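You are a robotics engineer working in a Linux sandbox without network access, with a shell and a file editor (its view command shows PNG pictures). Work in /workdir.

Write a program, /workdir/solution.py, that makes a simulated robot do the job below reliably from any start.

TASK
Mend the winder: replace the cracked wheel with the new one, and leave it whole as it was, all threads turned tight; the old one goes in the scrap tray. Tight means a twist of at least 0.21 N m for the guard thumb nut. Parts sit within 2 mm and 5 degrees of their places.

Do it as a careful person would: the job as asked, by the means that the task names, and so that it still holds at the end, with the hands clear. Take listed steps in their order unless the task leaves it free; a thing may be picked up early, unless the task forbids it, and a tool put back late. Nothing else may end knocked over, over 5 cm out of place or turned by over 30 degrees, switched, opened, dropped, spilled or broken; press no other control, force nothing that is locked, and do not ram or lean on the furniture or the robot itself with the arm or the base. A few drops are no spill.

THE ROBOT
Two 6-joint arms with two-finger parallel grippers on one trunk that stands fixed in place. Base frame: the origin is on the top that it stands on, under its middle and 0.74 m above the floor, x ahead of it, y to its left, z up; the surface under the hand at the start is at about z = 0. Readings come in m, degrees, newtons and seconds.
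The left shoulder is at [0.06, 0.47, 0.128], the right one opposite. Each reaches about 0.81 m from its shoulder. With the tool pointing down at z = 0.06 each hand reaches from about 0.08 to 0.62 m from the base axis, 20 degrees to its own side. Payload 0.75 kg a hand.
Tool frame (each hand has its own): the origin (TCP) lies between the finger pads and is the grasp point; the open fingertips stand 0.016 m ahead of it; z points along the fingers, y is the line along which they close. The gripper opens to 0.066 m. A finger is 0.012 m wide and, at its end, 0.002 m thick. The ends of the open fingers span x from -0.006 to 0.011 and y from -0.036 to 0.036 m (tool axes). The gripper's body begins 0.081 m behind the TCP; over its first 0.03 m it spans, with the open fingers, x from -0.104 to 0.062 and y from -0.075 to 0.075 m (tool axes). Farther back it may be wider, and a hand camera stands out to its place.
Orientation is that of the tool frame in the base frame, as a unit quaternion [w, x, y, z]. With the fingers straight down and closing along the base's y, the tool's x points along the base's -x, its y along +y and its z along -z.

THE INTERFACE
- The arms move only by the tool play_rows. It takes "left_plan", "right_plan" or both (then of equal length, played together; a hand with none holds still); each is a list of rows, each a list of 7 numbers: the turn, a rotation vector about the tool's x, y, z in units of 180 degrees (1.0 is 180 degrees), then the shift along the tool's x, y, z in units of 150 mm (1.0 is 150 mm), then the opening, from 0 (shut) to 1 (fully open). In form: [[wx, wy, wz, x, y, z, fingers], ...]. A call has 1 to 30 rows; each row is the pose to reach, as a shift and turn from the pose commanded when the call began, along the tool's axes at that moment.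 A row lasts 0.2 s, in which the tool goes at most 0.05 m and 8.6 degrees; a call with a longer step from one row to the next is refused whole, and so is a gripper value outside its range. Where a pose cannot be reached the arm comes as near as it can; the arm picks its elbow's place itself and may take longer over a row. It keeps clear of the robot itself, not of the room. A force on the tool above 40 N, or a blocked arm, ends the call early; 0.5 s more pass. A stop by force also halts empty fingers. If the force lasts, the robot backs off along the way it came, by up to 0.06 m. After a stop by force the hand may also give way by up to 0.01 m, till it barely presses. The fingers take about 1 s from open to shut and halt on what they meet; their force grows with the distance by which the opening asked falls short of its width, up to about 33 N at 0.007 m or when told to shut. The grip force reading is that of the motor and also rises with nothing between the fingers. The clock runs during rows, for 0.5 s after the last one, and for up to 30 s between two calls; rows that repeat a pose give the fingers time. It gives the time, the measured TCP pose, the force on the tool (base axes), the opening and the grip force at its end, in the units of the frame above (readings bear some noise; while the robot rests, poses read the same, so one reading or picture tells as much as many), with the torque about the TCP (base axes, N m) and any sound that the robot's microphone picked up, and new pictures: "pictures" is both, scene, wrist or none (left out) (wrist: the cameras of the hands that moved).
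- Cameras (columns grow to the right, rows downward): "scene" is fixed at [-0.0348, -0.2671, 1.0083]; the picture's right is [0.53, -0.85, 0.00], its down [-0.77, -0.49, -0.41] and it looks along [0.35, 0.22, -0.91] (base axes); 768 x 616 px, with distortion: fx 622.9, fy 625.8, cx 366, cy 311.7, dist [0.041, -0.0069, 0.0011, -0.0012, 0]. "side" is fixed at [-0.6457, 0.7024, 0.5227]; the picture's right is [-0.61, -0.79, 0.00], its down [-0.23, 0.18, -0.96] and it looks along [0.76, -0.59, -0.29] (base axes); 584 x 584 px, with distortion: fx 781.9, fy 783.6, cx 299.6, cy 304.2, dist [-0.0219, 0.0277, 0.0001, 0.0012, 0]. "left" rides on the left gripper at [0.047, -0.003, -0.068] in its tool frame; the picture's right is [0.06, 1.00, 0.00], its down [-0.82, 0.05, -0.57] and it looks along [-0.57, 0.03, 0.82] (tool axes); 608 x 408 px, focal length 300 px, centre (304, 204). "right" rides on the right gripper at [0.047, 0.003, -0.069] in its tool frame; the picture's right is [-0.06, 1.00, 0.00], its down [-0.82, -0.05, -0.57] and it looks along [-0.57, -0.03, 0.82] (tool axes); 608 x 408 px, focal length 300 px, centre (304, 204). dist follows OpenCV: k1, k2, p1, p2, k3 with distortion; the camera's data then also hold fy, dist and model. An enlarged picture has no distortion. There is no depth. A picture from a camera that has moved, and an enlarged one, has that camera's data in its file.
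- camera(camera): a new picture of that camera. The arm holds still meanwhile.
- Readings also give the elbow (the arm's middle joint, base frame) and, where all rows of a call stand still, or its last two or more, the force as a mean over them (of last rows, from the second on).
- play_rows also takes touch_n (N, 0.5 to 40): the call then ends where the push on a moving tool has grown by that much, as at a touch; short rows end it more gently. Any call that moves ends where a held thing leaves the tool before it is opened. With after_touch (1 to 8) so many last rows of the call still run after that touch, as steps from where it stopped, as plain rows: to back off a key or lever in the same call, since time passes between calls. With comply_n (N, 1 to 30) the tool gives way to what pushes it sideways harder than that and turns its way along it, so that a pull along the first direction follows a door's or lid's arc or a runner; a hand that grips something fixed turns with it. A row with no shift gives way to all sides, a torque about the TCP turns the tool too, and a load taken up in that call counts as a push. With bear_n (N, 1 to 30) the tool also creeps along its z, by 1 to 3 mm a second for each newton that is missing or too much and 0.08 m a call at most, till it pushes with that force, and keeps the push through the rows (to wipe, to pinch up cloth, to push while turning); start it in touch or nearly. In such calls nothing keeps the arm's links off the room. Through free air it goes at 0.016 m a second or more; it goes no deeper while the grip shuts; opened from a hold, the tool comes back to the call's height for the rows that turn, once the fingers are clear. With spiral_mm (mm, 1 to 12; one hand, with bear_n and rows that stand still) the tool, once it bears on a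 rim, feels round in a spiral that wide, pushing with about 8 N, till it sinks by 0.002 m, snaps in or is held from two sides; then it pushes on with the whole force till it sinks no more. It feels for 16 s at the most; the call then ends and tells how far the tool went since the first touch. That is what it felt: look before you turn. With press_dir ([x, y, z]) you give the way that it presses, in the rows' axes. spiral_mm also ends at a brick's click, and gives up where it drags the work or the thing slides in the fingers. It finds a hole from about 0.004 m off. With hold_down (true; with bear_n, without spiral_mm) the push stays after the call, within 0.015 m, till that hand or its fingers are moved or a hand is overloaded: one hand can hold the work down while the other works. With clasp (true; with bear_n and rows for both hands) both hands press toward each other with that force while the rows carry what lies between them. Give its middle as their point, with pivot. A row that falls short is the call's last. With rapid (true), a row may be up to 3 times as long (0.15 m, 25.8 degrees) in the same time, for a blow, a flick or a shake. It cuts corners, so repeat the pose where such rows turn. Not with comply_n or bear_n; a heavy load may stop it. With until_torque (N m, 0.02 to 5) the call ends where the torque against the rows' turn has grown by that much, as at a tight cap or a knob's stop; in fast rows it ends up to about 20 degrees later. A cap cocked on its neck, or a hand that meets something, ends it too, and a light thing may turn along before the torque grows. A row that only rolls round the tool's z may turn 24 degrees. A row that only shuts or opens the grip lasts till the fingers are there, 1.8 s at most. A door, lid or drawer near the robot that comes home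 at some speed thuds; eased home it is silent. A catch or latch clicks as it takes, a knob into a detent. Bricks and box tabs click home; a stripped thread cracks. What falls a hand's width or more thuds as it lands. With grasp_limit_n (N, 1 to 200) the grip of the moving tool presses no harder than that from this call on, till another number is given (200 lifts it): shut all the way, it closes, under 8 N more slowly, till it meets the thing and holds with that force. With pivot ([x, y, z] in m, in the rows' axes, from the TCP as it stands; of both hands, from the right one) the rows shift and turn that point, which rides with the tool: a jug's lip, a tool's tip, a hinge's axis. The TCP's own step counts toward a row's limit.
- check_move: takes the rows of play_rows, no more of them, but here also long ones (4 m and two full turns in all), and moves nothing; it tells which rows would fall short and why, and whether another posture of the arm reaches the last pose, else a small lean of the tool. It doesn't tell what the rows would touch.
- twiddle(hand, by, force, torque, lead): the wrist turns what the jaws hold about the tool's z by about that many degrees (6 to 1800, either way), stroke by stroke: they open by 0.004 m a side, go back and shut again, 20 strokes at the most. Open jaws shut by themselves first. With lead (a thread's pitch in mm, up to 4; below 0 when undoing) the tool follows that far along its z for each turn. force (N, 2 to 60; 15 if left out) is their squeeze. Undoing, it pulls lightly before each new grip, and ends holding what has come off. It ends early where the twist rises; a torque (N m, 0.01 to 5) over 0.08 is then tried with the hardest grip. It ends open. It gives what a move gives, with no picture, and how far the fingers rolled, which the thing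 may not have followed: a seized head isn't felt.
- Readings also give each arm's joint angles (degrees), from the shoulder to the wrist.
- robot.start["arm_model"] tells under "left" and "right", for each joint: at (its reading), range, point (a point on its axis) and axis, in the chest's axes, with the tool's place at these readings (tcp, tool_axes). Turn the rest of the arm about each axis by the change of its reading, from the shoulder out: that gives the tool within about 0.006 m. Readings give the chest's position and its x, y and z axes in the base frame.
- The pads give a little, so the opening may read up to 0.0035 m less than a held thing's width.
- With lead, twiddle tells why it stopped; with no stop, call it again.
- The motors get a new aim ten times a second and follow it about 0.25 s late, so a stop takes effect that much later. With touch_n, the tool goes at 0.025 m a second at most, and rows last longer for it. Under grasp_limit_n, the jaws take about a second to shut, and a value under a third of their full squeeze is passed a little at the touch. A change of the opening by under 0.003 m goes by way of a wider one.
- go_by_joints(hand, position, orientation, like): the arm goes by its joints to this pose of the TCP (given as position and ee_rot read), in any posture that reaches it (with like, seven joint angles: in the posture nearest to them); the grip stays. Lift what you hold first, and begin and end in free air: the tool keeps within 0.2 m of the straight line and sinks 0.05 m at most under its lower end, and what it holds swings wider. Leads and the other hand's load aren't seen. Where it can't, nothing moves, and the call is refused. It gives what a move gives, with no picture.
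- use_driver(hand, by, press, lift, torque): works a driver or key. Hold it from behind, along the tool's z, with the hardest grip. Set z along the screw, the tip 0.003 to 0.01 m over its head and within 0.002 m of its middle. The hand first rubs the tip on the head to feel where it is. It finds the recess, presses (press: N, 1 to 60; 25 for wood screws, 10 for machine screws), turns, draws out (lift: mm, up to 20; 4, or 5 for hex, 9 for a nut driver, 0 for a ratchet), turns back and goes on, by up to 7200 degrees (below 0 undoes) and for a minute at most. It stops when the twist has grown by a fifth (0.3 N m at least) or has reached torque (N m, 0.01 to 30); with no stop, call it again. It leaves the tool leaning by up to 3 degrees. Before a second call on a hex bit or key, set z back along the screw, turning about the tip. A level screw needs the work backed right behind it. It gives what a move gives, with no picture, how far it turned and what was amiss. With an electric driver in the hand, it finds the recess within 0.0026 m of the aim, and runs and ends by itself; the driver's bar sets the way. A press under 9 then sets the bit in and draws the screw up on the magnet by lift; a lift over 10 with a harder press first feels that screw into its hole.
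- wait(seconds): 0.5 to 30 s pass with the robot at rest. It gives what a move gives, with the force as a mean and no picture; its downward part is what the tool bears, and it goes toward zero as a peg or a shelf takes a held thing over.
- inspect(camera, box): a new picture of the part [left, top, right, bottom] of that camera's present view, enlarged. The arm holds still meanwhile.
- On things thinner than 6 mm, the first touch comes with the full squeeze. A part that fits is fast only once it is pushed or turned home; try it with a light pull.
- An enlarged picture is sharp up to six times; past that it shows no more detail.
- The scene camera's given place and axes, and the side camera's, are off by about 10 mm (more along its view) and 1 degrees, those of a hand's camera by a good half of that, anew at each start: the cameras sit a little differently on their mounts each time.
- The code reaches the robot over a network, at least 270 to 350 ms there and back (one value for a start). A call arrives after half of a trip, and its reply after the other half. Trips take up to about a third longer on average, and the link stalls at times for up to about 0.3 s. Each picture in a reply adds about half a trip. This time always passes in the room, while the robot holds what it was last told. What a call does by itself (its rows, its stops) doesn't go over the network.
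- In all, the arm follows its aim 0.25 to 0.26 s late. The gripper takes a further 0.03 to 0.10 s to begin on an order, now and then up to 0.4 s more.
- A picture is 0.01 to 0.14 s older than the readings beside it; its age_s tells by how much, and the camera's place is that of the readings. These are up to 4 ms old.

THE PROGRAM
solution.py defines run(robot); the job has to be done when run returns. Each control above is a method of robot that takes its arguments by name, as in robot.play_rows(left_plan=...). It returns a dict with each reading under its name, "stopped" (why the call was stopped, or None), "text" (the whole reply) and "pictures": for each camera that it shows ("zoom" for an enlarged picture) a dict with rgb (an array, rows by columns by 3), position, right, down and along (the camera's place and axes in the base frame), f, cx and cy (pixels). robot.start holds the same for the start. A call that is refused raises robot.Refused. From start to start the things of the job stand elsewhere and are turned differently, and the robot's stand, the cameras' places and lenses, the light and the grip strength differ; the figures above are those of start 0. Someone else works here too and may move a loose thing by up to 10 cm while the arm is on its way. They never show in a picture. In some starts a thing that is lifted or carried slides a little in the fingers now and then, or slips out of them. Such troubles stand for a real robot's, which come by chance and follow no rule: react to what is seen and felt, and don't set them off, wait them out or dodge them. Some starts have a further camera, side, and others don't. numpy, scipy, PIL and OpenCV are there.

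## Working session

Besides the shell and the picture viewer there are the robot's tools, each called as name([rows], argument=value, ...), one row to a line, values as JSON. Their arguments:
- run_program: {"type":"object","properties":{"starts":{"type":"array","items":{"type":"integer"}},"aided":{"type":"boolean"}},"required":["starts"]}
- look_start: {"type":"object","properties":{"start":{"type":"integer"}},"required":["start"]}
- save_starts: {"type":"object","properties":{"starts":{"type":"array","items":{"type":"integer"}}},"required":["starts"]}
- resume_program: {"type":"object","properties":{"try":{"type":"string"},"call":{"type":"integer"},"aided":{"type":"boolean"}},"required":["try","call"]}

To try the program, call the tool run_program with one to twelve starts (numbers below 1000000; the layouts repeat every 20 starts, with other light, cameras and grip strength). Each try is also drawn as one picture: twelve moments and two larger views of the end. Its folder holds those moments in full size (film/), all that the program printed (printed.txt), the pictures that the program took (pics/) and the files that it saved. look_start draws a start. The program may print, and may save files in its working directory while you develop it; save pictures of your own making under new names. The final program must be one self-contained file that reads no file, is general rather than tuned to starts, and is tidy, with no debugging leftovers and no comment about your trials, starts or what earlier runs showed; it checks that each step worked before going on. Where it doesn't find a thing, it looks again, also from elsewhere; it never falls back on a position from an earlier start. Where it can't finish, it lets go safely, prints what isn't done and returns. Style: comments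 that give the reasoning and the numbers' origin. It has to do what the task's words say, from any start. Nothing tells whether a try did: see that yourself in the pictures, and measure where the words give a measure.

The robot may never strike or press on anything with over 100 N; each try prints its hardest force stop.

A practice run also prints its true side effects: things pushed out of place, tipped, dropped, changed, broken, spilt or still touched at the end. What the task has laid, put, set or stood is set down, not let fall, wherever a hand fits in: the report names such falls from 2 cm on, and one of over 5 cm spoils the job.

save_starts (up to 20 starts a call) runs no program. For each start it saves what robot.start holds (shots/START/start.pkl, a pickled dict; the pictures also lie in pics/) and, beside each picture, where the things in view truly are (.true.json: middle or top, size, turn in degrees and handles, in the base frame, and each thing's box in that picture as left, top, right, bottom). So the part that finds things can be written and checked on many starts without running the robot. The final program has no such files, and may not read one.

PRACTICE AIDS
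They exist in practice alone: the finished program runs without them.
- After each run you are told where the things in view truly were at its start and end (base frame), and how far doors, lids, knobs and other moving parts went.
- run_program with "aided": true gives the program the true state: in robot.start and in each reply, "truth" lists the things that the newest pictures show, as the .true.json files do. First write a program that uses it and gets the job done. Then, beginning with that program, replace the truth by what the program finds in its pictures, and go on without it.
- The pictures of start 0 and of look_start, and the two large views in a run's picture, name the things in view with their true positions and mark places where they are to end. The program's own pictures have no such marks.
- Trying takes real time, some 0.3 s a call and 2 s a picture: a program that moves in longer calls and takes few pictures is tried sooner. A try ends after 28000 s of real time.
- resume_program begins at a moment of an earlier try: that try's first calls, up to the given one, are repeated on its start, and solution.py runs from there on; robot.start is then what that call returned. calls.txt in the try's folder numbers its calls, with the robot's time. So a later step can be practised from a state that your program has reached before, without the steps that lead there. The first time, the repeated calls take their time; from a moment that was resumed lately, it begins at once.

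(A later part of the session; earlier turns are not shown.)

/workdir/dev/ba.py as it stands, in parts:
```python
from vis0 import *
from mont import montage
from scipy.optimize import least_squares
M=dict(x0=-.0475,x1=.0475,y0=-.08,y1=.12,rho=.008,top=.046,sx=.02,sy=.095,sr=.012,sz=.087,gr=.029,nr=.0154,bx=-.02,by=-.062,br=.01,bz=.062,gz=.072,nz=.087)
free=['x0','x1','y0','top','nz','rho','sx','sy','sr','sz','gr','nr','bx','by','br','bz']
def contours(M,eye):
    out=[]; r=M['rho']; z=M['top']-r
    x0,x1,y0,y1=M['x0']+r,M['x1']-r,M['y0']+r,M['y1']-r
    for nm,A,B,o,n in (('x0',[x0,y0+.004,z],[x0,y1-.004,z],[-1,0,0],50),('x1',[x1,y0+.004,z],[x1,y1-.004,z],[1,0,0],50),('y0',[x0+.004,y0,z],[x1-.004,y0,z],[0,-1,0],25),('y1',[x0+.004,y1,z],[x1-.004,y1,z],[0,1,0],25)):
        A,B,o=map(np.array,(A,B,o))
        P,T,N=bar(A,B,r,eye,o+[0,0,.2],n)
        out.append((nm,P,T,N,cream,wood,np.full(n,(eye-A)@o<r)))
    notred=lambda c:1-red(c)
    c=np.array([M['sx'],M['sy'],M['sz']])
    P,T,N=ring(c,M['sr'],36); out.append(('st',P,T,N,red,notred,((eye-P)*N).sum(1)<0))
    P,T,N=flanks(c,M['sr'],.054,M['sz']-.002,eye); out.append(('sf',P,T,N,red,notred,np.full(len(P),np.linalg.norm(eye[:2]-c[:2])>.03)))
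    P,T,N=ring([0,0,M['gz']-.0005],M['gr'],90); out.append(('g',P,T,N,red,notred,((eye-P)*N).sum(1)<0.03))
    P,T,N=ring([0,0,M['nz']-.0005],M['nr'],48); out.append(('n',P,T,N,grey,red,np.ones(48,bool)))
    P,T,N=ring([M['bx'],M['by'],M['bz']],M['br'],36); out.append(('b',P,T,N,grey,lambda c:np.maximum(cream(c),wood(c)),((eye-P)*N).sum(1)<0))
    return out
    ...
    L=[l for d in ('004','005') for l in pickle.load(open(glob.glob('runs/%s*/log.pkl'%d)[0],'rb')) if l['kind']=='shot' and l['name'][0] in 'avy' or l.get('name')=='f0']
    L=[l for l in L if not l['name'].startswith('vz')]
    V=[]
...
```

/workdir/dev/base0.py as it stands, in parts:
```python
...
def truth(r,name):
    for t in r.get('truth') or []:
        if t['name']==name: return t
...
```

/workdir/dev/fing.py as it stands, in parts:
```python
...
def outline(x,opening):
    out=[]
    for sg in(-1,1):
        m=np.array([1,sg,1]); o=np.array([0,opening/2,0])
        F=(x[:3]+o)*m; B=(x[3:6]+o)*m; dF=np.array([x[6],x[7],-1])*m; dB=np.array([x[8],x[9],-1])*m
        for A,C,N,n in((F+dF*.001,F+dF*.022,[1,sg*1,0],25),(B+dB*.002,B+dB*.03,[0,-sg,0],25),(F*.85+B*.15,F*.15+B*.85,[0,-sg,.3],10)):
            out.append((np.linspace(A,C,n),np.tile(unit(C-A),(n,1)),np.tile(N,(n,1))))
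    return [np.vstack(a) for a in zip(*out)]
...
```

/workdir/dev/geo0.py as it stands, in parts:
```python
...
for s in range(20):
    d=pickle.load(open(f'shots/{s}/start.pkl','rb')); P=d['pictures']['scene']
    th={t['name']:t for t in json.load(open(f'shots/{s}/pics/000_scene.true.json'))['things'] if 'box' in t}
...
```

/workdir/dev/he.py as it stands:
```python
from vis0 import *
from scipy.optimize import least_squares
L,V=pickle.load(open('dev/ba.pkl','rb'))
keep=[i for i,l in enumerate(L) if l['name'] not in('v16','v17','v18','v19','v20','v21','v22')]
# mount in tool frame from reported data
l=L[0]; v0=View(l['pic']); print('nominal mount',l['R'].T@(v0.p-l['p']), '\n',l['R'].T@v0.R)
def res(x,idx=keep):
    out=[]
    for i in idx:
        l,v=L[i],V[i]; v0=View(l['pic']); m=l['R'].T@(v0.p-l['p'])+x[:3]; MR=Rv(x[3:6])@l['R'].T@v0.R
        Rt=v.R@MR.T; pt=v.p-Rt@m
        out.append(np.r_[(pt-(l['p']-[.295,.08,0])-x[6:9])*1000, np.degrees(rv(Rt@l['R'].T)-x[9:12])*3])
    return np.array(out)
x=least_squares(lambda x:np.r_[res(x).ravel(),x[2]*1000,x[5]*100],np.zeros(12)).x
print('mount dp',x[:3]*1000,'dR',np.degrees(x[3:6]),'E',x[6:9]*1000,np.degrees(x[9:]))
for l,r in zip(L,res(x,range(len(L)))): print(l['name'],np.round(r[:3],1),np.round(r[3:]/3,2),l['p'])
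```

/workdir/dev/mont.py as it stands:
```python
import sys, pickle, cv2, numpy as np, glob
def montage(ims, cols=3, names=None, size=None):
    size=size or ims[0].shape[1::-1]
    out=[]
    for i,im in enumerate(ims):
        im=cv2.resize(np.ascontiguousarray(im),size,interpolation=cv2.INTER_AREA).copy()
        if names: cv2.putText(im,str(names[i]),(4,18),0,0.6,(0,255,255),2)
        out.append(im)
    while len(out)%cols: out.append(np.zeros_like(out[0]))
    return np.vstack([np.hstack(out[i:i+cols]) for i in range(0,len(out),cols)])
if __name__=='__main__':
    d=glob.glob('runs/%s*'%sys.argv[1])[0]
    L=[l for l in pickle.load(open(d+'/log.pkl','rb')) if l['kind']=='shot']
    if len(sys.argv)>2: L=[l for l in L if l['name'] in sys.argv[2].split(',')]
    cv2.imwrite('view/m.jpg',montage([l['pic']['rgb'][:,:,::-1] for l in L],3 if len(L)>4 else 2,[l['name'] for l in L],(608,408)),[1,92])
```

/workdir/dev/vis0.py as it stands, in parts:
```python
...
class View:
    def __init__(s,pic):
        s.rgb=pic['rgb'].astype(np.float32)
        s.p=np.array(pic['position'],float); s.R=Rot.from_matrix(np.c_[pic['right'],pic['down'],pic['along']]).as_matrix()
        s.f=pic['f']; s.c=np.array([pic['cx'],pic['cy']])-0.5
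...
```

```bash
cd /workdir; head -72 runs/006*/printed.txt; python3 dev/mont.py 006
```

```text
A first    t 3.2 err [ 2.6 -0.4 -6.2] [ 1.1  0.7 -0.1] cmd [0. 0. 0.]
 int       t 4.2 err [ 0.5  0.3 -1.5] [0.9 0.5 0. ] cmd [-2.6  0.4  6.2]
 int       t 5.3 err [-0.6  0.6 -1.4] [1.  0.6 0.1] cmd [-3.1  0.1  7.7]
 int       t 6.3 err [-1.   0.6 -1.1] [1.1 0.6 0.1] cmd [-2.5 -0.5  9.1]
 int       t 7.4 err [-1.   0.7  0.8] [1.1 0.7 0.1] cmd [-1.5 -1.1 10.2]
 back      t 8.5 err [-0.3 -1.  -2.1] [0.5 0.3 0.1] cmd [0. 0. 0.]
 wait      t 10.3 err [-0.3 -0.9 -2.2] [0.5 0.3 0.1] cmd [0. 0. 0.]
B first    t 12.8 err [ 0.2 -1.4 -7.4] [1.  0.6 0.1] cmd [0. 0. 0.]
 degauss   t 18.7 err [ 0.3  0.3 -4. ] [0.6 0.3 0.1] cmd [0. 0. 0.]
 wait      t 20.4 err [ 0.4  0.2 -3.8] [0.6 0.3 0.1] cmd [0. 0. 0.]
C first    t 22.9 err [ 0.5  0.1 -6.5] [0.9 0.5 0.1] cmd [0. 0. 0.]
 pulse     t 24.5 err [ 0.4  0.2 -5.4] [0.9 0.5 0.1] cmd [0. 0. 0.]
 pulse     t 26.2 err [ 1.3 -1.  -3.3] [0.5 0.3 0.1] cmd [0. 0. 0.]
 pulse     t 27.8 err [ 0.3 -0.7  2.8] [0.  0.  0.1] cmd [0. 0. 0.]
 wait      t 29.6 err [ 0.3 -0.7  2.5] [ 0.  -0.1  0.1] cmd [0. 0. 0.]
D first    t 32.1 err [ 0.8 -1.3 -6.6] [1.  0.6 0.1] cmd [0. 0. 0.]
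 circle    t 37.1 err [ 0.4 -0.3 -2.2] [0.3 0.2 0.1] cmd [0. 0. 0.]
 wait      t 39.0 err [ 0.3 -0.2 -2.3] [0.3 0.2 0.1] cmd [0. 0. 0.]
A first    t 41.8 err [-2.4  1.3  1.5] [0.5 0.2 0. ] cmd [0. 0. 0.]
 int       t 42.9 err [-0.2 -0.8 -0.8] [0.3 0.2 0. ] cmd [ 2.4 -1.3 -1.5]
 int       t 43.9 err [ 0.9 -1.1 -0.5] [0.3 0.2 0. ] cmd [ 2.6 -0.5 -0.7]
 int       t 44.9 err [ 1.  -1.2 -0.5] [0.3 0.1 0. ] cmd [ 1.7  0.6 -0.2]
 int       t 46.0 err [ 0.8 -0.5 -2. ] [0.3 0.2 0. ] cmd [0.7 1.8 0.3]
 back      t 47.0 err [ 0.8 -0.4 -2.1] [0.3 0.2 0. ] cmd [0. 0. 0.]
 wait      t 48.9 err [ 0.8 -0.4 -2. ] [0.3 0.2 0. ] cmd [0. 0. 0.]
B first    t 51.8 err [-1.8  1.9  1.8] [0.3 0.1 0.1] cmd [0. 0. 0.]
 degauss   t 57.7 err [ 0.3 -0.6 -1.6] [0.3 0.1 0. ] cmd [0. 0. 0.]
 wait      t 59.6 err [ 0.3 -0.6 -1.6] [0.3 0.1 0. ] cmd [0. 0. 0.]
C first    t 62.5 err [0.6 3.2 2.6] [0.3 0.1 0.1] cmd [0. 0. 0.]
 pulse     t 64.2 err [ 0.8  0.2 -1.7] [0.5 0.2 0. ] cmd [0. 0. 0.]
 pulse     t 65.8 err [ 0.6  0.2 -1.5] [0.5 0.2 0.1] cmd [0. 0. 0.]
 pulse     t 67.4 err [ 0.2  0.2 -0.9] [0.6 0.2 0.1] cmd [0. 0. 0.]
 wait      t 69.3 err [ 0.2  0.1 -0.9] [0.5 0.2 0.1] cmd [0. 0. 0.]
D first    t 72.2 err [-2.6  0.5  1.5] [0.5 0.2 0. ] cmd [0. 0. 0.]
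 circle    t 77.3 err [ 0.4  0.1 -5.4] [0.7 0.3 0.1] cmd [0. 0. 0.]
 wait      t 79.1 err [ 0.4  0.1 -5.2] [0.7 0.3 0. ] cmd [0. 0. 0.]
A first    t 81.6 err [1.1 0.5 5.5] [-0.3 -0.3 -0.1] cmd [0. 0. 0.]
 int       t 82.6 err [ 0.5  0.8 -1.2] [-0.3 -0.2  0.1] cmd [-1.1 -0.5 -5.5]
 int       t 83.6 err [ 0.1  0.3 -2.7] [-0.2 -0.2  0.1] cmd [-1.6 -1.3 -4.3]
 int       t 84.7 err [-0.2  1.1 -2.1] [0.2 0.  0.1] cmd [-1.7 -1.6 -1.6]
 int       t 85.7 err [0.1 0.1 0.2] [0.1 0.  0.1] cmd [-1.5 -2.7  0.5]
 back      t 86.8 err [-0.1  0.1  0.2] [0.2 0.  0.1] cmd [0. 0. 0.]
 wait      t 88.6 err [0.  0.1 0.3] [0.2 0.  0.1] cmd [0. 0. 0.]
B first    t 91.0 err [1.5 0.2 4. ] [-0.3 -0.3 -0.1] cmd [0. 0. 0.]
 degauss   t 97.0 err [ 0.1  0.  -4. ] [0.5 0.2 0. ] cmd [0. 0. 0.]
 wait      t 98.9 err [ 0.1  0.1 -3.9] [0.5 0.2 0. ] cmd [0. 0. 0.]
C first    t 101.4 err [ 0.2 -1.5  4.9] [-0.3 -0.2 -0.1] cmd [0. 0. 0.]
 pulse     t 103.0 err [-1.   0.8  0. ] [ 0.2  0.  -0.1] cmd [0. 0. 0.]
 pulse     t 104.6 err [-0.1 -1.1  0. ] [ 0.1  0.  -0.1] cmd [0. 0. 0.]
 pulse     t 106.2 err [-0.4  0.6 -2.7] [0.5 0.2 0. ] cmd [0. 0. 0.]
 wait      t 108.0 err [-0.3  0.5 -2.4] [0.5 0.2 0. ] cmd [0. 0. 0.]
D first    t 110.5 err [ 2.1 -1.6  5. ] [-0.3 -0.2 -0.1] cmd [0. 0. 0.]
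 circle    t 115.5 err [ 0.2 -0.5 -3.5] [0.5 0.3 0.1] cmd [0. 0. 0.]
 wait      t 117.4 err [ 0.2 -0.5 -3.3] [0.5 0.2 0.1] cmd [0. 0. 0.]
A first    t 119.8 err [ 1.2 -1.1  0.3] [ 0.1  0.  -0.2] cmd [0. 0. 0.]
 int       t 120.9 err [ 0.8 -0.6 -1.4] [ 0.2  0.1 -0.1] cmd [-1.2  1.1 -0.3]
 int       t 121.9 err [ 0.6 -0.2 -1.9] [0.3 0.1 0. ] cmd [-2.   1.7  1.1]
 int       t 123.0 err [ 0.4  0.6 -2.5] [0.3 0.2 0. ] cmd [-2.6  1.9  3. ]
 int       t 124.0 err [-0.8  1.8 -2.7] [0.7 0.5 0.1] cmd [-3.   1.3  5.5]
 back      t 125.0 err [-0.3  0.6 -2.2] [0.5 0.2 0.1] cmd [0. 0. 0.]
 wait      t 126.9 err [-0.2  0.5 -2.1] [0.5 0.2 0.1] cmd [0. 0. 0.]
B first    t 129.4 err [ 1.6 -1.   1.1] [ 0.  -0.1 -0.2] cmd [0. 0. 0.]
 degauss   t 135.2 err [-0.3  0.2 -3.6] [0.5 0.2 0. ] cmd [0. 0. 0.]
 wait      t 137.1 err [-0.2  0.1 -3.3] [0.5 0.2 0. ] cmd [0. 0. 0.]
C first    t 139.6 err [-0.7 -0.6  0.1] [ 0.3  0.1 -0.2] cmd [0. 0. 0.]
 pulse     t 141.2 err [-0.8 -0.4 -0.4] [ 0.3  0.1 -0.2] cmd [0. 0. 0.]
 pulse     t 142.9 err [ 0.   0.  -0.4] [ 0.3  0.1 -0.1] cmd [0. 0. 0.]
 pulse     t 144.5 err [ 0.   0.  -0.4] [ 0.3  0.1 -0.1] cmd [0. 0. 0.]
 wait      t 146.3 err [ 0.1  0.  -0.4] [ 0.3  0.1 -0.1] cmd [0. 0. 0.]
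D first    t 148.9 err [ 1.6 -1.4  1.3] [-0.2 -0.2 -0.2] cmd [0. 0. 0.]
 circle    t 153.9 err [ 0.6 -0.6 -2.3] [0.3 0.1 0. ] cmd [0. 0. 0.]
 wait      t 155.8 err [ 0.5 -0.5 -2.4] [0.3 0.2 0. ] cmd [0. 0. 0.]
```

View /workdir/view/m.jpg

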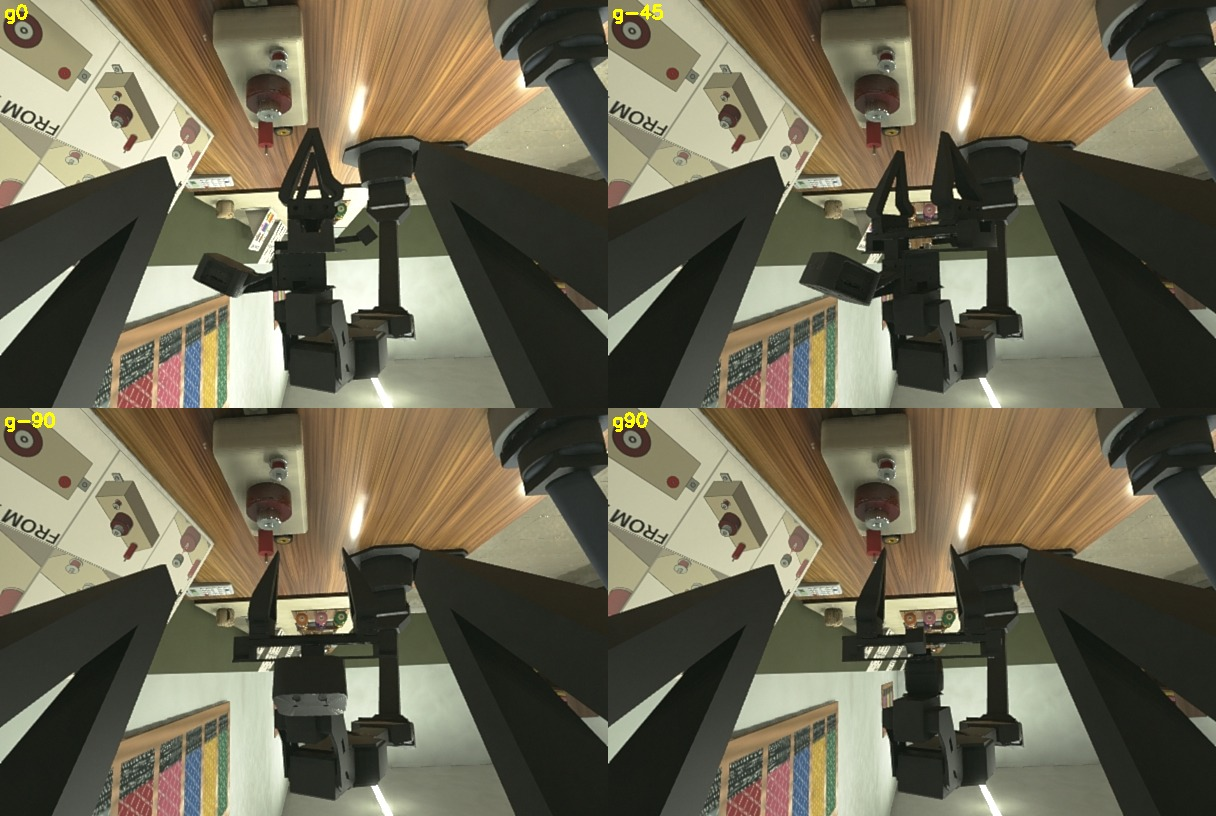

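```bash
cd /workdir; mkdir -p src; cat > src/10_geometry.py <<'E'
# ---------------------------------------------------------------- geometry

UP = np.array([0.0, 0.0, 1.0])
FINGERS_DOWN = np.diag([-1.0, 1.0, -1.0])


class Trouble(Exception):
    """A step that didn't work and that the step itself can't put right."""


def turn(rotvec):
    return Rotation.from_rotvec(rotvec).as_matrix()


def rotvec_of(axes):
    return Rotation.from_matrix(axes).as_rotvec()


def spin(degrees):
    return turn(UP * np.radians(degrees))


def unit(v):
    return v / np.maximum(np.linalg.norm(v, axis=-1, keepdims=True), 1e-12)


def across(v):
    """Length of the horizontal part."""
    return np.hypot(v[..., 0], v[..., 1])


def bearing(v):
    return np.degrees(np.arctan2(v[1], v[0]))


def wrap(degrees):
    return (degrees + 180) % 360 - 180


def angle_between(a, b):
    return np.degrees(np.arccos(np.clip(unit(a) @ unit(b), -1, 1)))


def swing(a, b):
    """The smallest turn that takes direction a to direction b."""
    return turn(unit(np.cross(a, b)) * np.radians(angle_between(a, b)))


def at_height(p, z):
    return np.array([p[0], p[1], z])


def circle(radius, z=0.0, count=12):
    a = np.arange(count) * 2 * np.pi / count
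    return np.c_[radius * np.cos(a), radius * np.sin(a), np.full(count, z)]


def grid(xs, ys, z=0.0):
    return np.array(np.meshgrid(xs, ys, z, indexing="ij")).reshape(3, -1).T


class Pose:
    """A frame: its origin p and its axes, the columns of R."""

    def __init__(self, p=(0, 0, 0), R=np.eye(3)):
        self.p, self.R = np.array(p, float), np.array(R, float)

    def __matmul__(self, other):
        return Pose(self.out(other.p), self.R @ other.R)

    def inverse(self):
        return Pose(-self.R.T @ self.p, self.R.T)

    def out(self, points):
        return np.asarray(points) @ self.R.T + self.p

    def into(self, points):
        return (np.asarray(points) - self.p) @ self.R

    def shifted(self, by):
        return Pose(self.p + by, self.R)


def pointing_down(p, yaw):
    return Pose(p, spin(yaw) @ FINGERS_DOWN)

E
cat > src/20_vision.py <<'E'
# ---------------------------------------------------------------- seeing
# A colour is a function of hue (degrees), saturation and brightness (0..255)
# that gives 0..1. The things' hues are: guard and spool 3, bench 30, wheel hub
# 43, winder body and paper 55 (pale), tray 218. The ramps leave room for a
# camera's colour cast, for shade and for the lamp's glare.


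def ramp(x, zero, one):
    return np.clip((x - zero) / (one - zero), 0, 1)


def red(h, s, v):
    return ramp(abs(h - 1), 21, 13) * ramp(s, 0.12, 0.25) * ramp(v, 20, 35)


def wood(h, s, v):
    return ramp(h, 10, 18) * ramp(h, 52, 43) * ramp(s, 0.18, 0.32) * ramp(v, 25, 40)


def cream(h, s, v):
    return ramp(h, 28, 38) * ramp(h, 130, 100) * ramp(s, 0.46, 0.36) * ramp(v, 60, 90)


def paper(h, s, v):
    return ramp(s, 0.4, 0.3) * ramp(v, 80, 110)


def steel(h, s, v):
    return ramp(s, 0.32, 0.2) * ramp(v, 35, 50)


def yellow(h, s, v):
    return ramp(h, 30, 36) * ramp(h, 64, 56) * ramp(s, 0.35, 0.5) * ramp(v, 50, 70)


def black(h, s, v):
    return ramp(v * (1 + 2 * ramp(s, 0.25, 0.6)), 125, 85)


def blue(h, s, v):
    return ramp(abs(h - 218), 35, 20) * ramp(s, 0.15, 0.3)


def but(colour):
    return lambda h, s, v: 1 - colour(h, s, v)


def hue_sat_val(rgb):
    h, s, v = cv2.split(cv2.cvtColor(rgb, cv2.COLOR_RGB2HSV))
    return (h + 60) % 360 - 60, s, v


class View:
    """A picture, freed of distortion, and the pose of the camera that took it."""

    def __init__(self, picture):
        rgb = picture["rgb"]
        self.focal = np.array([picture["f"], picture.get("fy", picture["f"])], float)
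        self.middle = np.array([picture["cx"], picture["cy"]], float) - 0.5
        if np.any(picture.get("dist", 0)):
            lens = np.diag([*self.focal, 1.0])
            lens[:2, 2] = self.middle
            rgb = cv2.undistort(rgb, lens, np.array(picture["dist"], float))
        self.rgb = rgb.astype(np.float32)
        self.size = np.array(rgb.shape[1::-1])
        axes = np.c_[picture["right"], picture["down"], picture["along"]]
        self.pose = Pose(picture["position"], Rotation.from_matrix(axes).as_matrix())
        self.masked = np.zeros(rgb.shape[:2], np.uint8)

    def project(self, points):
        q = self.pose.into(points)
        return q[..., :2] / np.maximum(q[..., 2:], 1e-3) * self.focal + self.middle

    def pixels(self, uv):
        """Row and column of each image point, and whether it is in plain view."""
        col, row = np.moveaxis(np.clip(np.rint(uv), 0, self.size - 1).astype(int), -1, 0)
        inside = np.all((uv > 3) & (uv < self.size - 4), axis=-1)
        return row, col, inside & (self.masked[row, col] == 0)

    def mask(self, points):
        """Leave out what lies behind this convex body."""
        uv = np.clip(self.project(points), -1e4, 1e4).astype(np.int32)
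        cv2.fillConvexPoly(self.masked, cv2.convexHull(uv), 1)

    def scan(self, marks, spots, axes=np.eye(3)):
        """How well (0..1) a thing would match the picture at each of these spots.

        marks lists colours with the thing's points that must show them. Points
        out of view don't count, but a colour needs a third of its points in view.
        """
        hsv = hue_sat_val(cv2.blur(self.rgb, (2, 2)))
        score = np.ones(len(spots))
        for colour, points in marks:
            left = np.flatnonzero(score > 0.05)
            row, col, seen = self.pixels(self.project(spots[left, None] + points @ axes.T))
            hits = (colour(*hsv)[row, col] * seen).sum(1)
            score[left] *= hits / np.maximum(seen.sum(1), len(points) / 3)
        return score

    def edges(self, points, along, outward, inner, outer, reach):
        """Seek the edge between two colours across an outline, up to reach pixels off.

        Gives the edge's image points, their normals, which were in view and which found.
        """
        uv = self.project(points)
        tangent = unit(self.project(points + 1e-4 * along) - uv)
        normal = tangent[:, ::-1] * [1, -1]
        normal *= np.sign(((self.project(points + 1e-4 * outward) - uv) * normal).sum(1))[:, None]
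        beside = 5  # colours are judged this many half pixels off an edge, clear of its blur
        steps = np.arange(-2 * reach - beside, 2 * reach + beside + 1) / 2
        line = uv[:, None] + steps[:, None] * normal[:, None]
        profile = sum(cv2.remap(self.rgb, (line + k * tangent[:, None]).astype(np.float32), None,
                                cv2.INTER_LINEAR, borderMode=cv2.BORDER_REPLICATE)
                      for k in (-1, 0, 1)) / 3
        slope = np.linalg.norm(gaussian_filter1d(profile, 1.4, axis=1, order=1), axis=2)
        hsv = hue_sat_val(profile)
        match = np.roll(inner(*hsv), beside, 1) * np.roll(outer(*hsv), -beside, 1)
        peak = (slope >= np.roll(slope, 1, 1)) & (slope > np.roll(slope, -1, 1))
        score = slope * match * (peak & (match > 0.25)) * (1 - 0.5 * (steps / (reach + 1)) ** 2)
        best = score[:, beside:-beside].argmax(1) + beside
        each = np.arange(len(best))
        # Blur mixes light, not grey levels: the true edge is where the light changes fastest.
        light = np.linalg.norm(gaussian_filter1d(profile ** 2.2, 1.4, axis=1, order=1), axis=2)
        top = best + light[each[:, None], best[:, None] + [-2, -1, 0, 1, 2]].argmax(1) - 2
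        a, b, c = (light[each, top + k] for k in (-1, 0, 1))
        offset = steps[top] + np.clip(0.25 * (a - c) / np.minimum(a - 2 * b + c, -1e-6), -0.5, 0.5)
        edge = uv + offset[:, None] * normal
        seen = self.pixels(uv)[2]
        return edge, normal, seen, seen & self.pixels(edge)[2] & (score[each, best] > 1.0)

    def fit(self, outline, guess, shift_doubt, turn_doubt, reach=12):
        """Move a thing from its guessed pose till its outline lies on the picture's edges.

        outline(eye) lists, as seen from eye in the thing's frame, stretches of
        (points, along, outward, inner colour, outer colour). The doubts (m and
        degrees, for all or each axis) say how firmly the guess holds. Gives the
        pose and the share of the visible outline that was found in its place.
        """
        doubt = np.r_[np.ones(3) * shift_doubt, np.ones(3) * np.radians(turn_doubt)]
        pose = guess
        for reach in [r for r in (reach, reach // 2, reach // 2, reach // 4) if r > 3] + [3, 3]:
            stretches = [s for s in outline(pose.into(self.pose.p)) if len(s[0])]
            points = np.vstack([s[0] for s in stretches])
            edge, normal, seen, found = map(np.concatenate, zip(*(
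                self.edges(pose.out(p), t @ pose.R.T, n @ pose.R.T, inner, outer, reach)
                for p, t, n, inner, outer in stretches)))
            for leniency in np.geomspace(reach / 2, reach / 6, 5):
                world = pose.out(points)
                uv = self.project(world)
                miss = ((uv - edge) * normal).sum(1)
                gain = np.stack([((self.project(world + 1e-5 * axis) - uv) * normal).sum(1) / 1e-5
                                 for axis in np.eye(3)], 1)
                slopes = np.c_[gain, np.cross(world - pose.p, gain)] * doubt
                weight = found / (1 + (miss / leniency) ** 2) ** 2
                strayed = np.r_[pose.p - guess.p, rotvec_of(pose.R @ guess.R.T)] / doubt
                step = -doubt * np.linalg.solve((slopes.T * weight) @ slopes + np.eye(6),
                                                slopes.T @ (weight * miss) + strayed)
                pose = Pose(pose.p + step[:3], turn(step[3:]) @ pose.R)
        return pose, (found & (abs(miss) < 1.2)).sum() / max(seen.sum(), 30)


def rim(radius, z, inner, outer, eye=None, middle=(0, 0), count=72):
    """Outline of a level circle; given eye, only its arc that stands against the background."""
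    outward = circle(1.0, 0.0, count)
    points = radius * outward + [*middle, z]
    if eye is not None:
        free = ((eye - points) * outward).sum(1) < 0
        points, outward = points[free], outward[free]
    return points, np.cross(UP, outward), outward, inner, outer


def flank(start, end, radius, side, inner, outer, eye, count):
    """Outline, on the given side, of a round bar that runs from start to end."""
    start, end = np.array(start, float), np.array(end, float)
    along = unit(end - start)
    sight = eye - start - along * ((eye - start) @ along)
    sideways = unit(np.cross(along, sight))
    share = min(radius / np.linalg.norm(sight), 1.0)
    outward = unit(sight) * share + sideways * np.sign(sideways @ side) * np.sqrt(1 - share ** 2)
    return (np.linspace(start, end, count) + radius * outward,
            np.tile(along, (count, 1)), np.tile(outward, (count, 1)), inner, outer)

E
cat > src/00_head.py <<'E'
"""Mend the bobbin winder."""

import cv2
import numpy as np
from scipy.ndimage import gaussian_filter1d
from scipy.spatial.transform import Rotation

E
cat > dev/hooks.py <<'E'

# ======================= development hooks =======================
import pickle, time
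np.set_printoptions(precision=4, suppress=True, linewidth=220)
LOG=[]
def mm(v): return np.round(np.asarray(v)*1000,1)
class Spy:
    def __init__(s,robot):
        s._r=robot; s.start=robot.start; s.Refused=robot.Refused; s.n=0; s.last=robot.start; s.truth={}
    def __getattr__(s,name):
        f=getattr(s._r,name)
        def call(**kw):
            r=f(**kw); s.n+=1; s.last=r
            for t in r.get('truth') or []:
                if 'centre' in t: s.truth[t['name']]=t
            LOG.append(dict(n=s.n,call=name,kw=kw,r=r))
            return r
        return call
def dump():
    for l in LOG:
        for p in (l.get('r',{}).get('pictures') or {}).values():
            if 'rgb' in p: p['png']=cv2.imencode('.png',p.pop('rgb'))[1]
    pickle.dump(LOG,open('log.pkl','wb'))
E
cat > dev/lib.py <<'E'
import glob, pickle, cv2, numpy as np
for _f in sorted(glob.glob('/workdir/src/*.py')): exec(compile(open(_f).read(),_f,'exec'))
np.set_printoptions(precision=4, suppress=True, linewidth=220)
from mont import montage
def mm(v): return np.round(np.asarray(v)*1000,1)
def load(run):
    L=pickle.load(open(glob.glob('/workdir/runs/%s*/log.pkl'%run)[0],'rb'))
    for l in L:
        for p in (l.get('r',{}).get('pictures') or {}).values():
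            if 'png' in p: p['rgb']=cv2.imdecode(p.pop('png'),1)
    return L
def draw(view,outline,pose,im=None,reach=3):
    if im is None:
        im=view.rgb[:,:,::-1].astype(np.uint8).copy()
        cv2.drawContours(im,cv2.findContours(view.masked,cv2.RETR_LIST,cv2.CHAIN_APPROX_SIMPLE)[0],-1,(255,128,0),1)
    for p,t,n,a,b in outline(pose.into(view.pose.p)):
        if not len(p): continue
        e,nn,seen,found=view.edges(pose.out(p),t@pose.R.T,n@pose.R.T,a,b,reach)
        uv=view.project(pose.out(p))
        for u,ee,s,f in zip(uv,e,seen,found):
            if s: cv2.circle(im,(int(round(u[0])),int(round(u[1]))),1,(0,255,0) if f and np.linalg.norm(u-ee)<1.2 else (255,0,255),-1)
    return im
E
python3 - <<'E'
import sys; sys.path.insert(0,'dev')
s=open('dev/ba.py').read()
s=s.replace("from vis0 import *\n","""from vis0 import *
import lib
def measure(view,P,T,N,inside,outside,reach):
    if not hasattr(view,'v2'):
        view.v2=lib.View(dict(rgb=view.rgb,f=view.f,cx=view.c[0]+.5,cy=view.c[1]+.5,position=view.p,right=view.R[:,0],down=view.R[:,1],along=view.R[:,2]))
    view.v2.pose=lib.Pose(view.p,view.R)
    e,n,s,ok=view.v2.edges(P,T,N,inside,outside,reach); return e,n,ok
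red,cream,wood,grey=lib.red,lib.cream,lib.wood,lib.steel
""").replace("notred=lambda c:1-red(c)","notred=lib.but(red)").replace("lambda c:np.maximum(cream(c),wood(c))","lambda *a:np.maximum(cream(*a),wood(*a))").replace("if not l['name'].startswith('vz')","if True")
open('dev/ba.py','w').write(s)
E
python3 dev/ba.py | tail -2; python3 dev/he.py | cut -c1-60 | tail -30
```

```text
2 0.14093893617501316 {'x0': -47.44, 'x1': 47.54, 'y0': -79.75, 'top': 47.64, 'nz': 86.57, 'rho': 9.44, 'sx': 19.91, 'sy': 95.14, 'sr': 11.9, 'sz': 86.56, 'gr': 28.98, 'nr': 15.2, 'bx': -20.0, 'by': -61.97, 'br': 9.87, 'bz': 62.69}
{'x0': 0.02, 'x1': 0.02, 'y0': 0.03, 'top': 0.14, 'nz': 0.01, 'rho': 0.24, 'sx': 0.02, 'sy': 0.03, 'sr': 0.01, 'sz': 0.03, 'gr': 0.01, 'nr': 0.01, 'bx': 0.01, 'by': 0.03, 'br': 0.01, 'bz': 0.04}
 [-0.0007 -0.5752  0.818 ]]
mount dp [ 1.5351  0.1642 -0.2933] dR [ 0.4464 -0.6288 -0.02
a0 [ 0.  -0.1  0.2] [0.04 0.17 0.05] [0.2951 0.0839 0.1794]
y0 [ 0.2 -0.4  0.3] [0.12 0.21 0.24] [0.296  0.0796 0.1425]
y45 [ 0.3 -0.6  0.1] [0.2  0.2  0.26] [0.2964 0.0799 0.1419]
y-45 [-0.2 -0.7  0.1] [0.23 0.03 0.3 ] [0.2958 0.0805 0.1408
y-90 [ 0.3 -0.2  0.9] [0.34 0.1  0.24] [0.296  0.0801 0.1402
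f0 [-0.4  0.   0.2] [-0.    0.07 -0.05] [0.2948 0.0834 0.199
v6 [-0.4  0.5  0.4] [-0.04  0.05 -0.19] [0.2948 0.0824 0.219
v7 [-1.1 -0.5  0.7] [ 0.22 -0.23 -0.17] [0.2959 0.0805 0.218
v8 [ 0.4 -0.5  0.9] [ 0.3   0.21 -0.24] [0.2955 0.0809 0.219
v9 [0.  0.5 0.3] [-0.17  0.06 -0.22] [0.2958 0.0802 0.219 ]
v10 [0.  0.  0.1] [-0.06  0.03  0.11] [0.2957 0.0803 0.1612]
v11 [ 0.2 -0.3  0.4] [0.09 0.17 0.1 ] [0.2966 0.0798 0.1607]
v12 [-0.4 -0.3  0.4] [ 0.2  -0.08  0.19] [0.2964 0.0805 0.15
v13 [ 0.  -0.2  0.4] [0.08 0.19 0.14] [0.296  0.0802 0.1596]
v14 [ 0.3 -0.5  0.4] [0.05 0.27 0.13] [0.296  0.0803 0.1595]
v15 [0.4 0.3 0.8] [-0.25  0.38 -0.  ] [0.2955 0.0811 0.1913]
v16 [-1.5  0.1 -1.2] [ 0.06  0.48 -0.09] [0.2654 0.078  0.17
v17 [-2.6  1.7 -4. ] [ 0.33  0.86 -0.18] [0.238  0.0788 0.16
v18 [0.3 0.8 1.6] [-0.06  0.47  0.24] [0.2803 0.1052 0.1786]
v19 [1.  2.8 2.5] [-0.23  0.39  0.39] [0.2655 0.1303 0.1661]
v20 [ 0.3 -0.6  0.2] [0.11 0.06 0.35] [0.2953 0.1386 0.1438]
vz20 [ 0.2 -0.4  0.2] [ 0.02 -0.01  0.3 ] [0.2953 0.1386 0.1
v21 [ 0.3 -0.5 -0.1] [0.38 0.4  0.02] [0.296  0.0216 0.1491]
vz21 [-1.1  4.9 -7.1] [-2.25 -1.61 -2.3 ] [0.296  0.0216 0.1
v22 [ 0.4 -0.2  0.3] [ 0.14 -0.18  0.19] [0.3343 0.0776 0.14
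vz22 [ 0.4 -0.3  0. ] [ 0.16 -0.17  0.15] [0.3343 0.0776 0.1
v23 [ 0.4 -0.7  0.3] [0.4  0.05 0.51] [0.2958 0.0796 0.1027]
vz23 [ 0.4 -0.7  0.1] [ 0.31 -0.07  0.45] [0.2958 0.0796 0.1
```

```bash
cd /workdir; cat > dev/fing2.py <<'E'
from lib import *
def fingers_outline(opening):
    out=[]
    for side in (-1,1):
        flip=np.array([1,side,1]); gap=np.array([0,opening/2,0])
        front=(np.array([.0080,.0003,.0172])+gap)*flip; back=(np.array([-.0019,0,.0156])+gap)*flip
        tf=np.array([.16,.545,-1])*flip; tb=np.array([-.366,.105,-1])*flip
        for A,C,N,n in((front+tf*.002,front+tf*.022,[1,side,0],25),(back+tb*.002,back+tb*.03,[0,-side,0],25),(front*.85+back*.15,front*.15+back*.85,[0,-side,.3],10)):
            out.append((np.linspace(A,C,n),np.tile(unit(C-A),(n,1)),np.tile(N,(n,1)),black,but(black)))
    return lambda eye: out
res=[]; ims=[]
for s in range(20):
    d=pickle.load(open(f'shots/{s}/start.pkl','rb'))
    for side in ('left','right'):
        q=d[side+'_ee_rot']; T=Pose(d[side+'_position'],Rotation.from_quat(q[1:]+q[:1]).as_matrix())
        v=View(d['pictures'][side]); v.pose=T.inverse()@v.pose
        o=fingers_outline(d[side+'_opening'])
        F,sh=v.fit(o,Pose(),.006,.6,reach=48)
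        print(s,side,mm(v.pose.p),mm(F.p),np.round(np.degrees(rotvec_of(F.R)),2),round(sh,2))
        if sh>.7: res.append(np.r_[F.p*1000,np.degrees(rotvec_of(F.R))])
        else: ims.append(draw(v,o,F))
print(len(res),np.mean(res,0),np.std(res,0))
if ims: cv2.imwrite('view/m.jpg',montage(ims[:9],3,size=(456,306)))
E
python3 dev/fing2.py
```

```text
0 left [ 46.9  -2.9 -68.5] [-0.6  0.7  3.4] [-0.11  0.32  0.37] 0.94
0 right [ 47.3   3.3 -68.6] [  6.4  -2.  -11.8] [ 0.18 -0.16 -0.1 ] 0.86
1 left [ 46.9  -3.1 -68.7] [ 6.9  0.1 -6.4] [-0.24 -0.39  0.15] 0.87
1 right [ 47.4   3.2 -68.7] [-0.7 -4.8  4.2] [-0.11  0.15  0.01] 0.82
2 left [ 46.7  -2.9 -68.9] [0.9 2.1 1.2] [ 0.15 -0.13  0.27] 0.93
2 right [ 47.9   2.4 -68.8] [ 7.3 -0.4 -0.6] [-0.03 -0.03 -0.32] 0.92
3 left [ 47.   -2.8 -69.1] [-0.8 -1.2 -4.6] [-0.12 -0.07 -0.32] 0.98
3 right [ 46.3   2.4 -68.4] [-2.1  0.9  5.9] [-0.3   0.31 -0.28] 0.98
4 left [ 46.8  -2.9 -68.6] [-6.7 -0.7  2.7] [0.35 0.22 0.03] 0.98
4 right [ 47.8   2.3 -68.6] [-5.5  1.8 -2.4] [-0.02 -0.13 -0.44] 0.77
5 left [ 46.6  -2.7 -68.9] [ 5.7  3.9 -0.5] [ 0.06 -0.34  0.25] 0.92
5 right [ 47.2   2.2 -68.7] [-4.3 -6.8 -0. ] [-0.27  0.56 -0.02] 0.95
6 left [ 46.5  -3.1 -68.9] [-2.4  0.8 -3.2] [ 0.52  0.07 -0.15] 0.91
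6 right [ 47.2   2.4 -68.4] [ 1.5 -0.   3.1] [-0.17 -0.28  0.24] 0.98
7 left [ 46.9  -2.8 -68.5] [ 1.2 -0.1 -0.5] [ 0.14 -0.06  0.1 ] 0.9
7 right [ 47.    2.  -68.8] [-16.8   6.8  16.7] [-0.12  0.09  0.17] 0.38
8 left [ 46.5  -2.9 -68.7] [ 5.3  0.9 -3.7] [-0.11  0.07  0.57] 0.81
8 right [ 48.1   2.7 -68.6] [-4.2 -0.9 -0.1] [-0.02  0.26  0.13] 0.68
9 left [ 46.9  -2.7 -69. ] [ 1.6 -3.3 -3.3] [-0.15 -0.29  0.37] 0.95
9 right [ 47.1   1.9 -68.9] [-5.9 -6.8  5.4] [ 0.15  0.04 -0.52] 0.96
10 left [ 47.4  -2.4 -68.8] [1.5 3.2 0.6] [-0.26 -0.29  0.53] 0.93
10 right [ 46.3   2.3 -68.6] [-0.9  0.2  5.3] [ 0.26  0.39 -0.94] 1.0
11 left [ 47.5  -3.1 -68.8] [-1.6  4.2  0.7] [ 0.34 -0.12 -0.17] 0.92
11 right [ 46.7   3.7 -68.7] [-2.   0.2  6.5] [-0.07 -0.28 -0.1 ] 0.95
12 left [ 47.   -2.8 -69. ] [-1.6  2.4  5.7] [-0.24 -0.1   0.27] 0.96
12 right [ 46.8   2.4 -68.7] [-0.9  8.3 -8.7] [ 0.04  0.2  -0.17] 0.88
13 left [ 46.6  -2.8 -69. ] [-6.2  4.3  0.3] [-0.2  -0.    0.05] 0.94
13 right [ 47.7   2.7 -69.1] [ 12.6  -1.5 -10.1] [ 0.36 -0.37 -0.63] 0.82
14 left [ 46.8  -2.8 -68.8] [2.9 0.3 7.5] [0.11 0.2  0.16] 0.95
14 right [ 47.1   2.2 -68.6] [ 3.1  2.4 -4.9] [-0.09  0.31 -0.04] 0.85
15 left [ 46.9  -2.9 -68.9] [ 0.3  3.6 -0.8] [ 0.15 -0.28  0.33] 0.66
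15 right [ 47.6   3.1 -68.6] [1.  5.2 0.5] [-0.58 -0.32  1.2 ] 0.51
16 left [ 47.   -2.6 -68.8] [-8.2 -2.9  6.6] [-0.29  0.22  0.17] 0.73
16 right [ 46.9   2.3 -68.5] [-4.8  9.1 18.8] [-0.69 -0.46  1.69] 0.48
17 left [ 47.2  -2.9 -68.8] [ 0.6 -1.5  3.9] [0.2  0.15 0.58] 0.95
17 right [ 46.3   2.3 -68.7] [ 0.3 -2.   0. ] [0.1  0.48 0.12] 0.93
18 left [ 47.   -2.7 -68.7] [4.4 2.7 2.6] [ 0.18 -0.26 -0.27] 0.88
18 right [ 47.2   3.  -68.6] [-11.9   4.5  42.4] [-0.24 -0.1   0.19] 0.46
19 left [ 46.9  -3.  -68.8] [ 0.1 -1.2  5.5] [-0.12 -0.06 -0.04] 0.93
19 right [ 47.7   3.2 -68.6] [ 2.8 -0.1 -6.4] [ 0.1  -0.35 -0.3 ] 0.9
34 [ 0.4334  0.1226  0.1138  0.0096 -0.0002 -0.0165] [4.4232 3.0229 5.0066 0.21   0.2576 0.3378]
```

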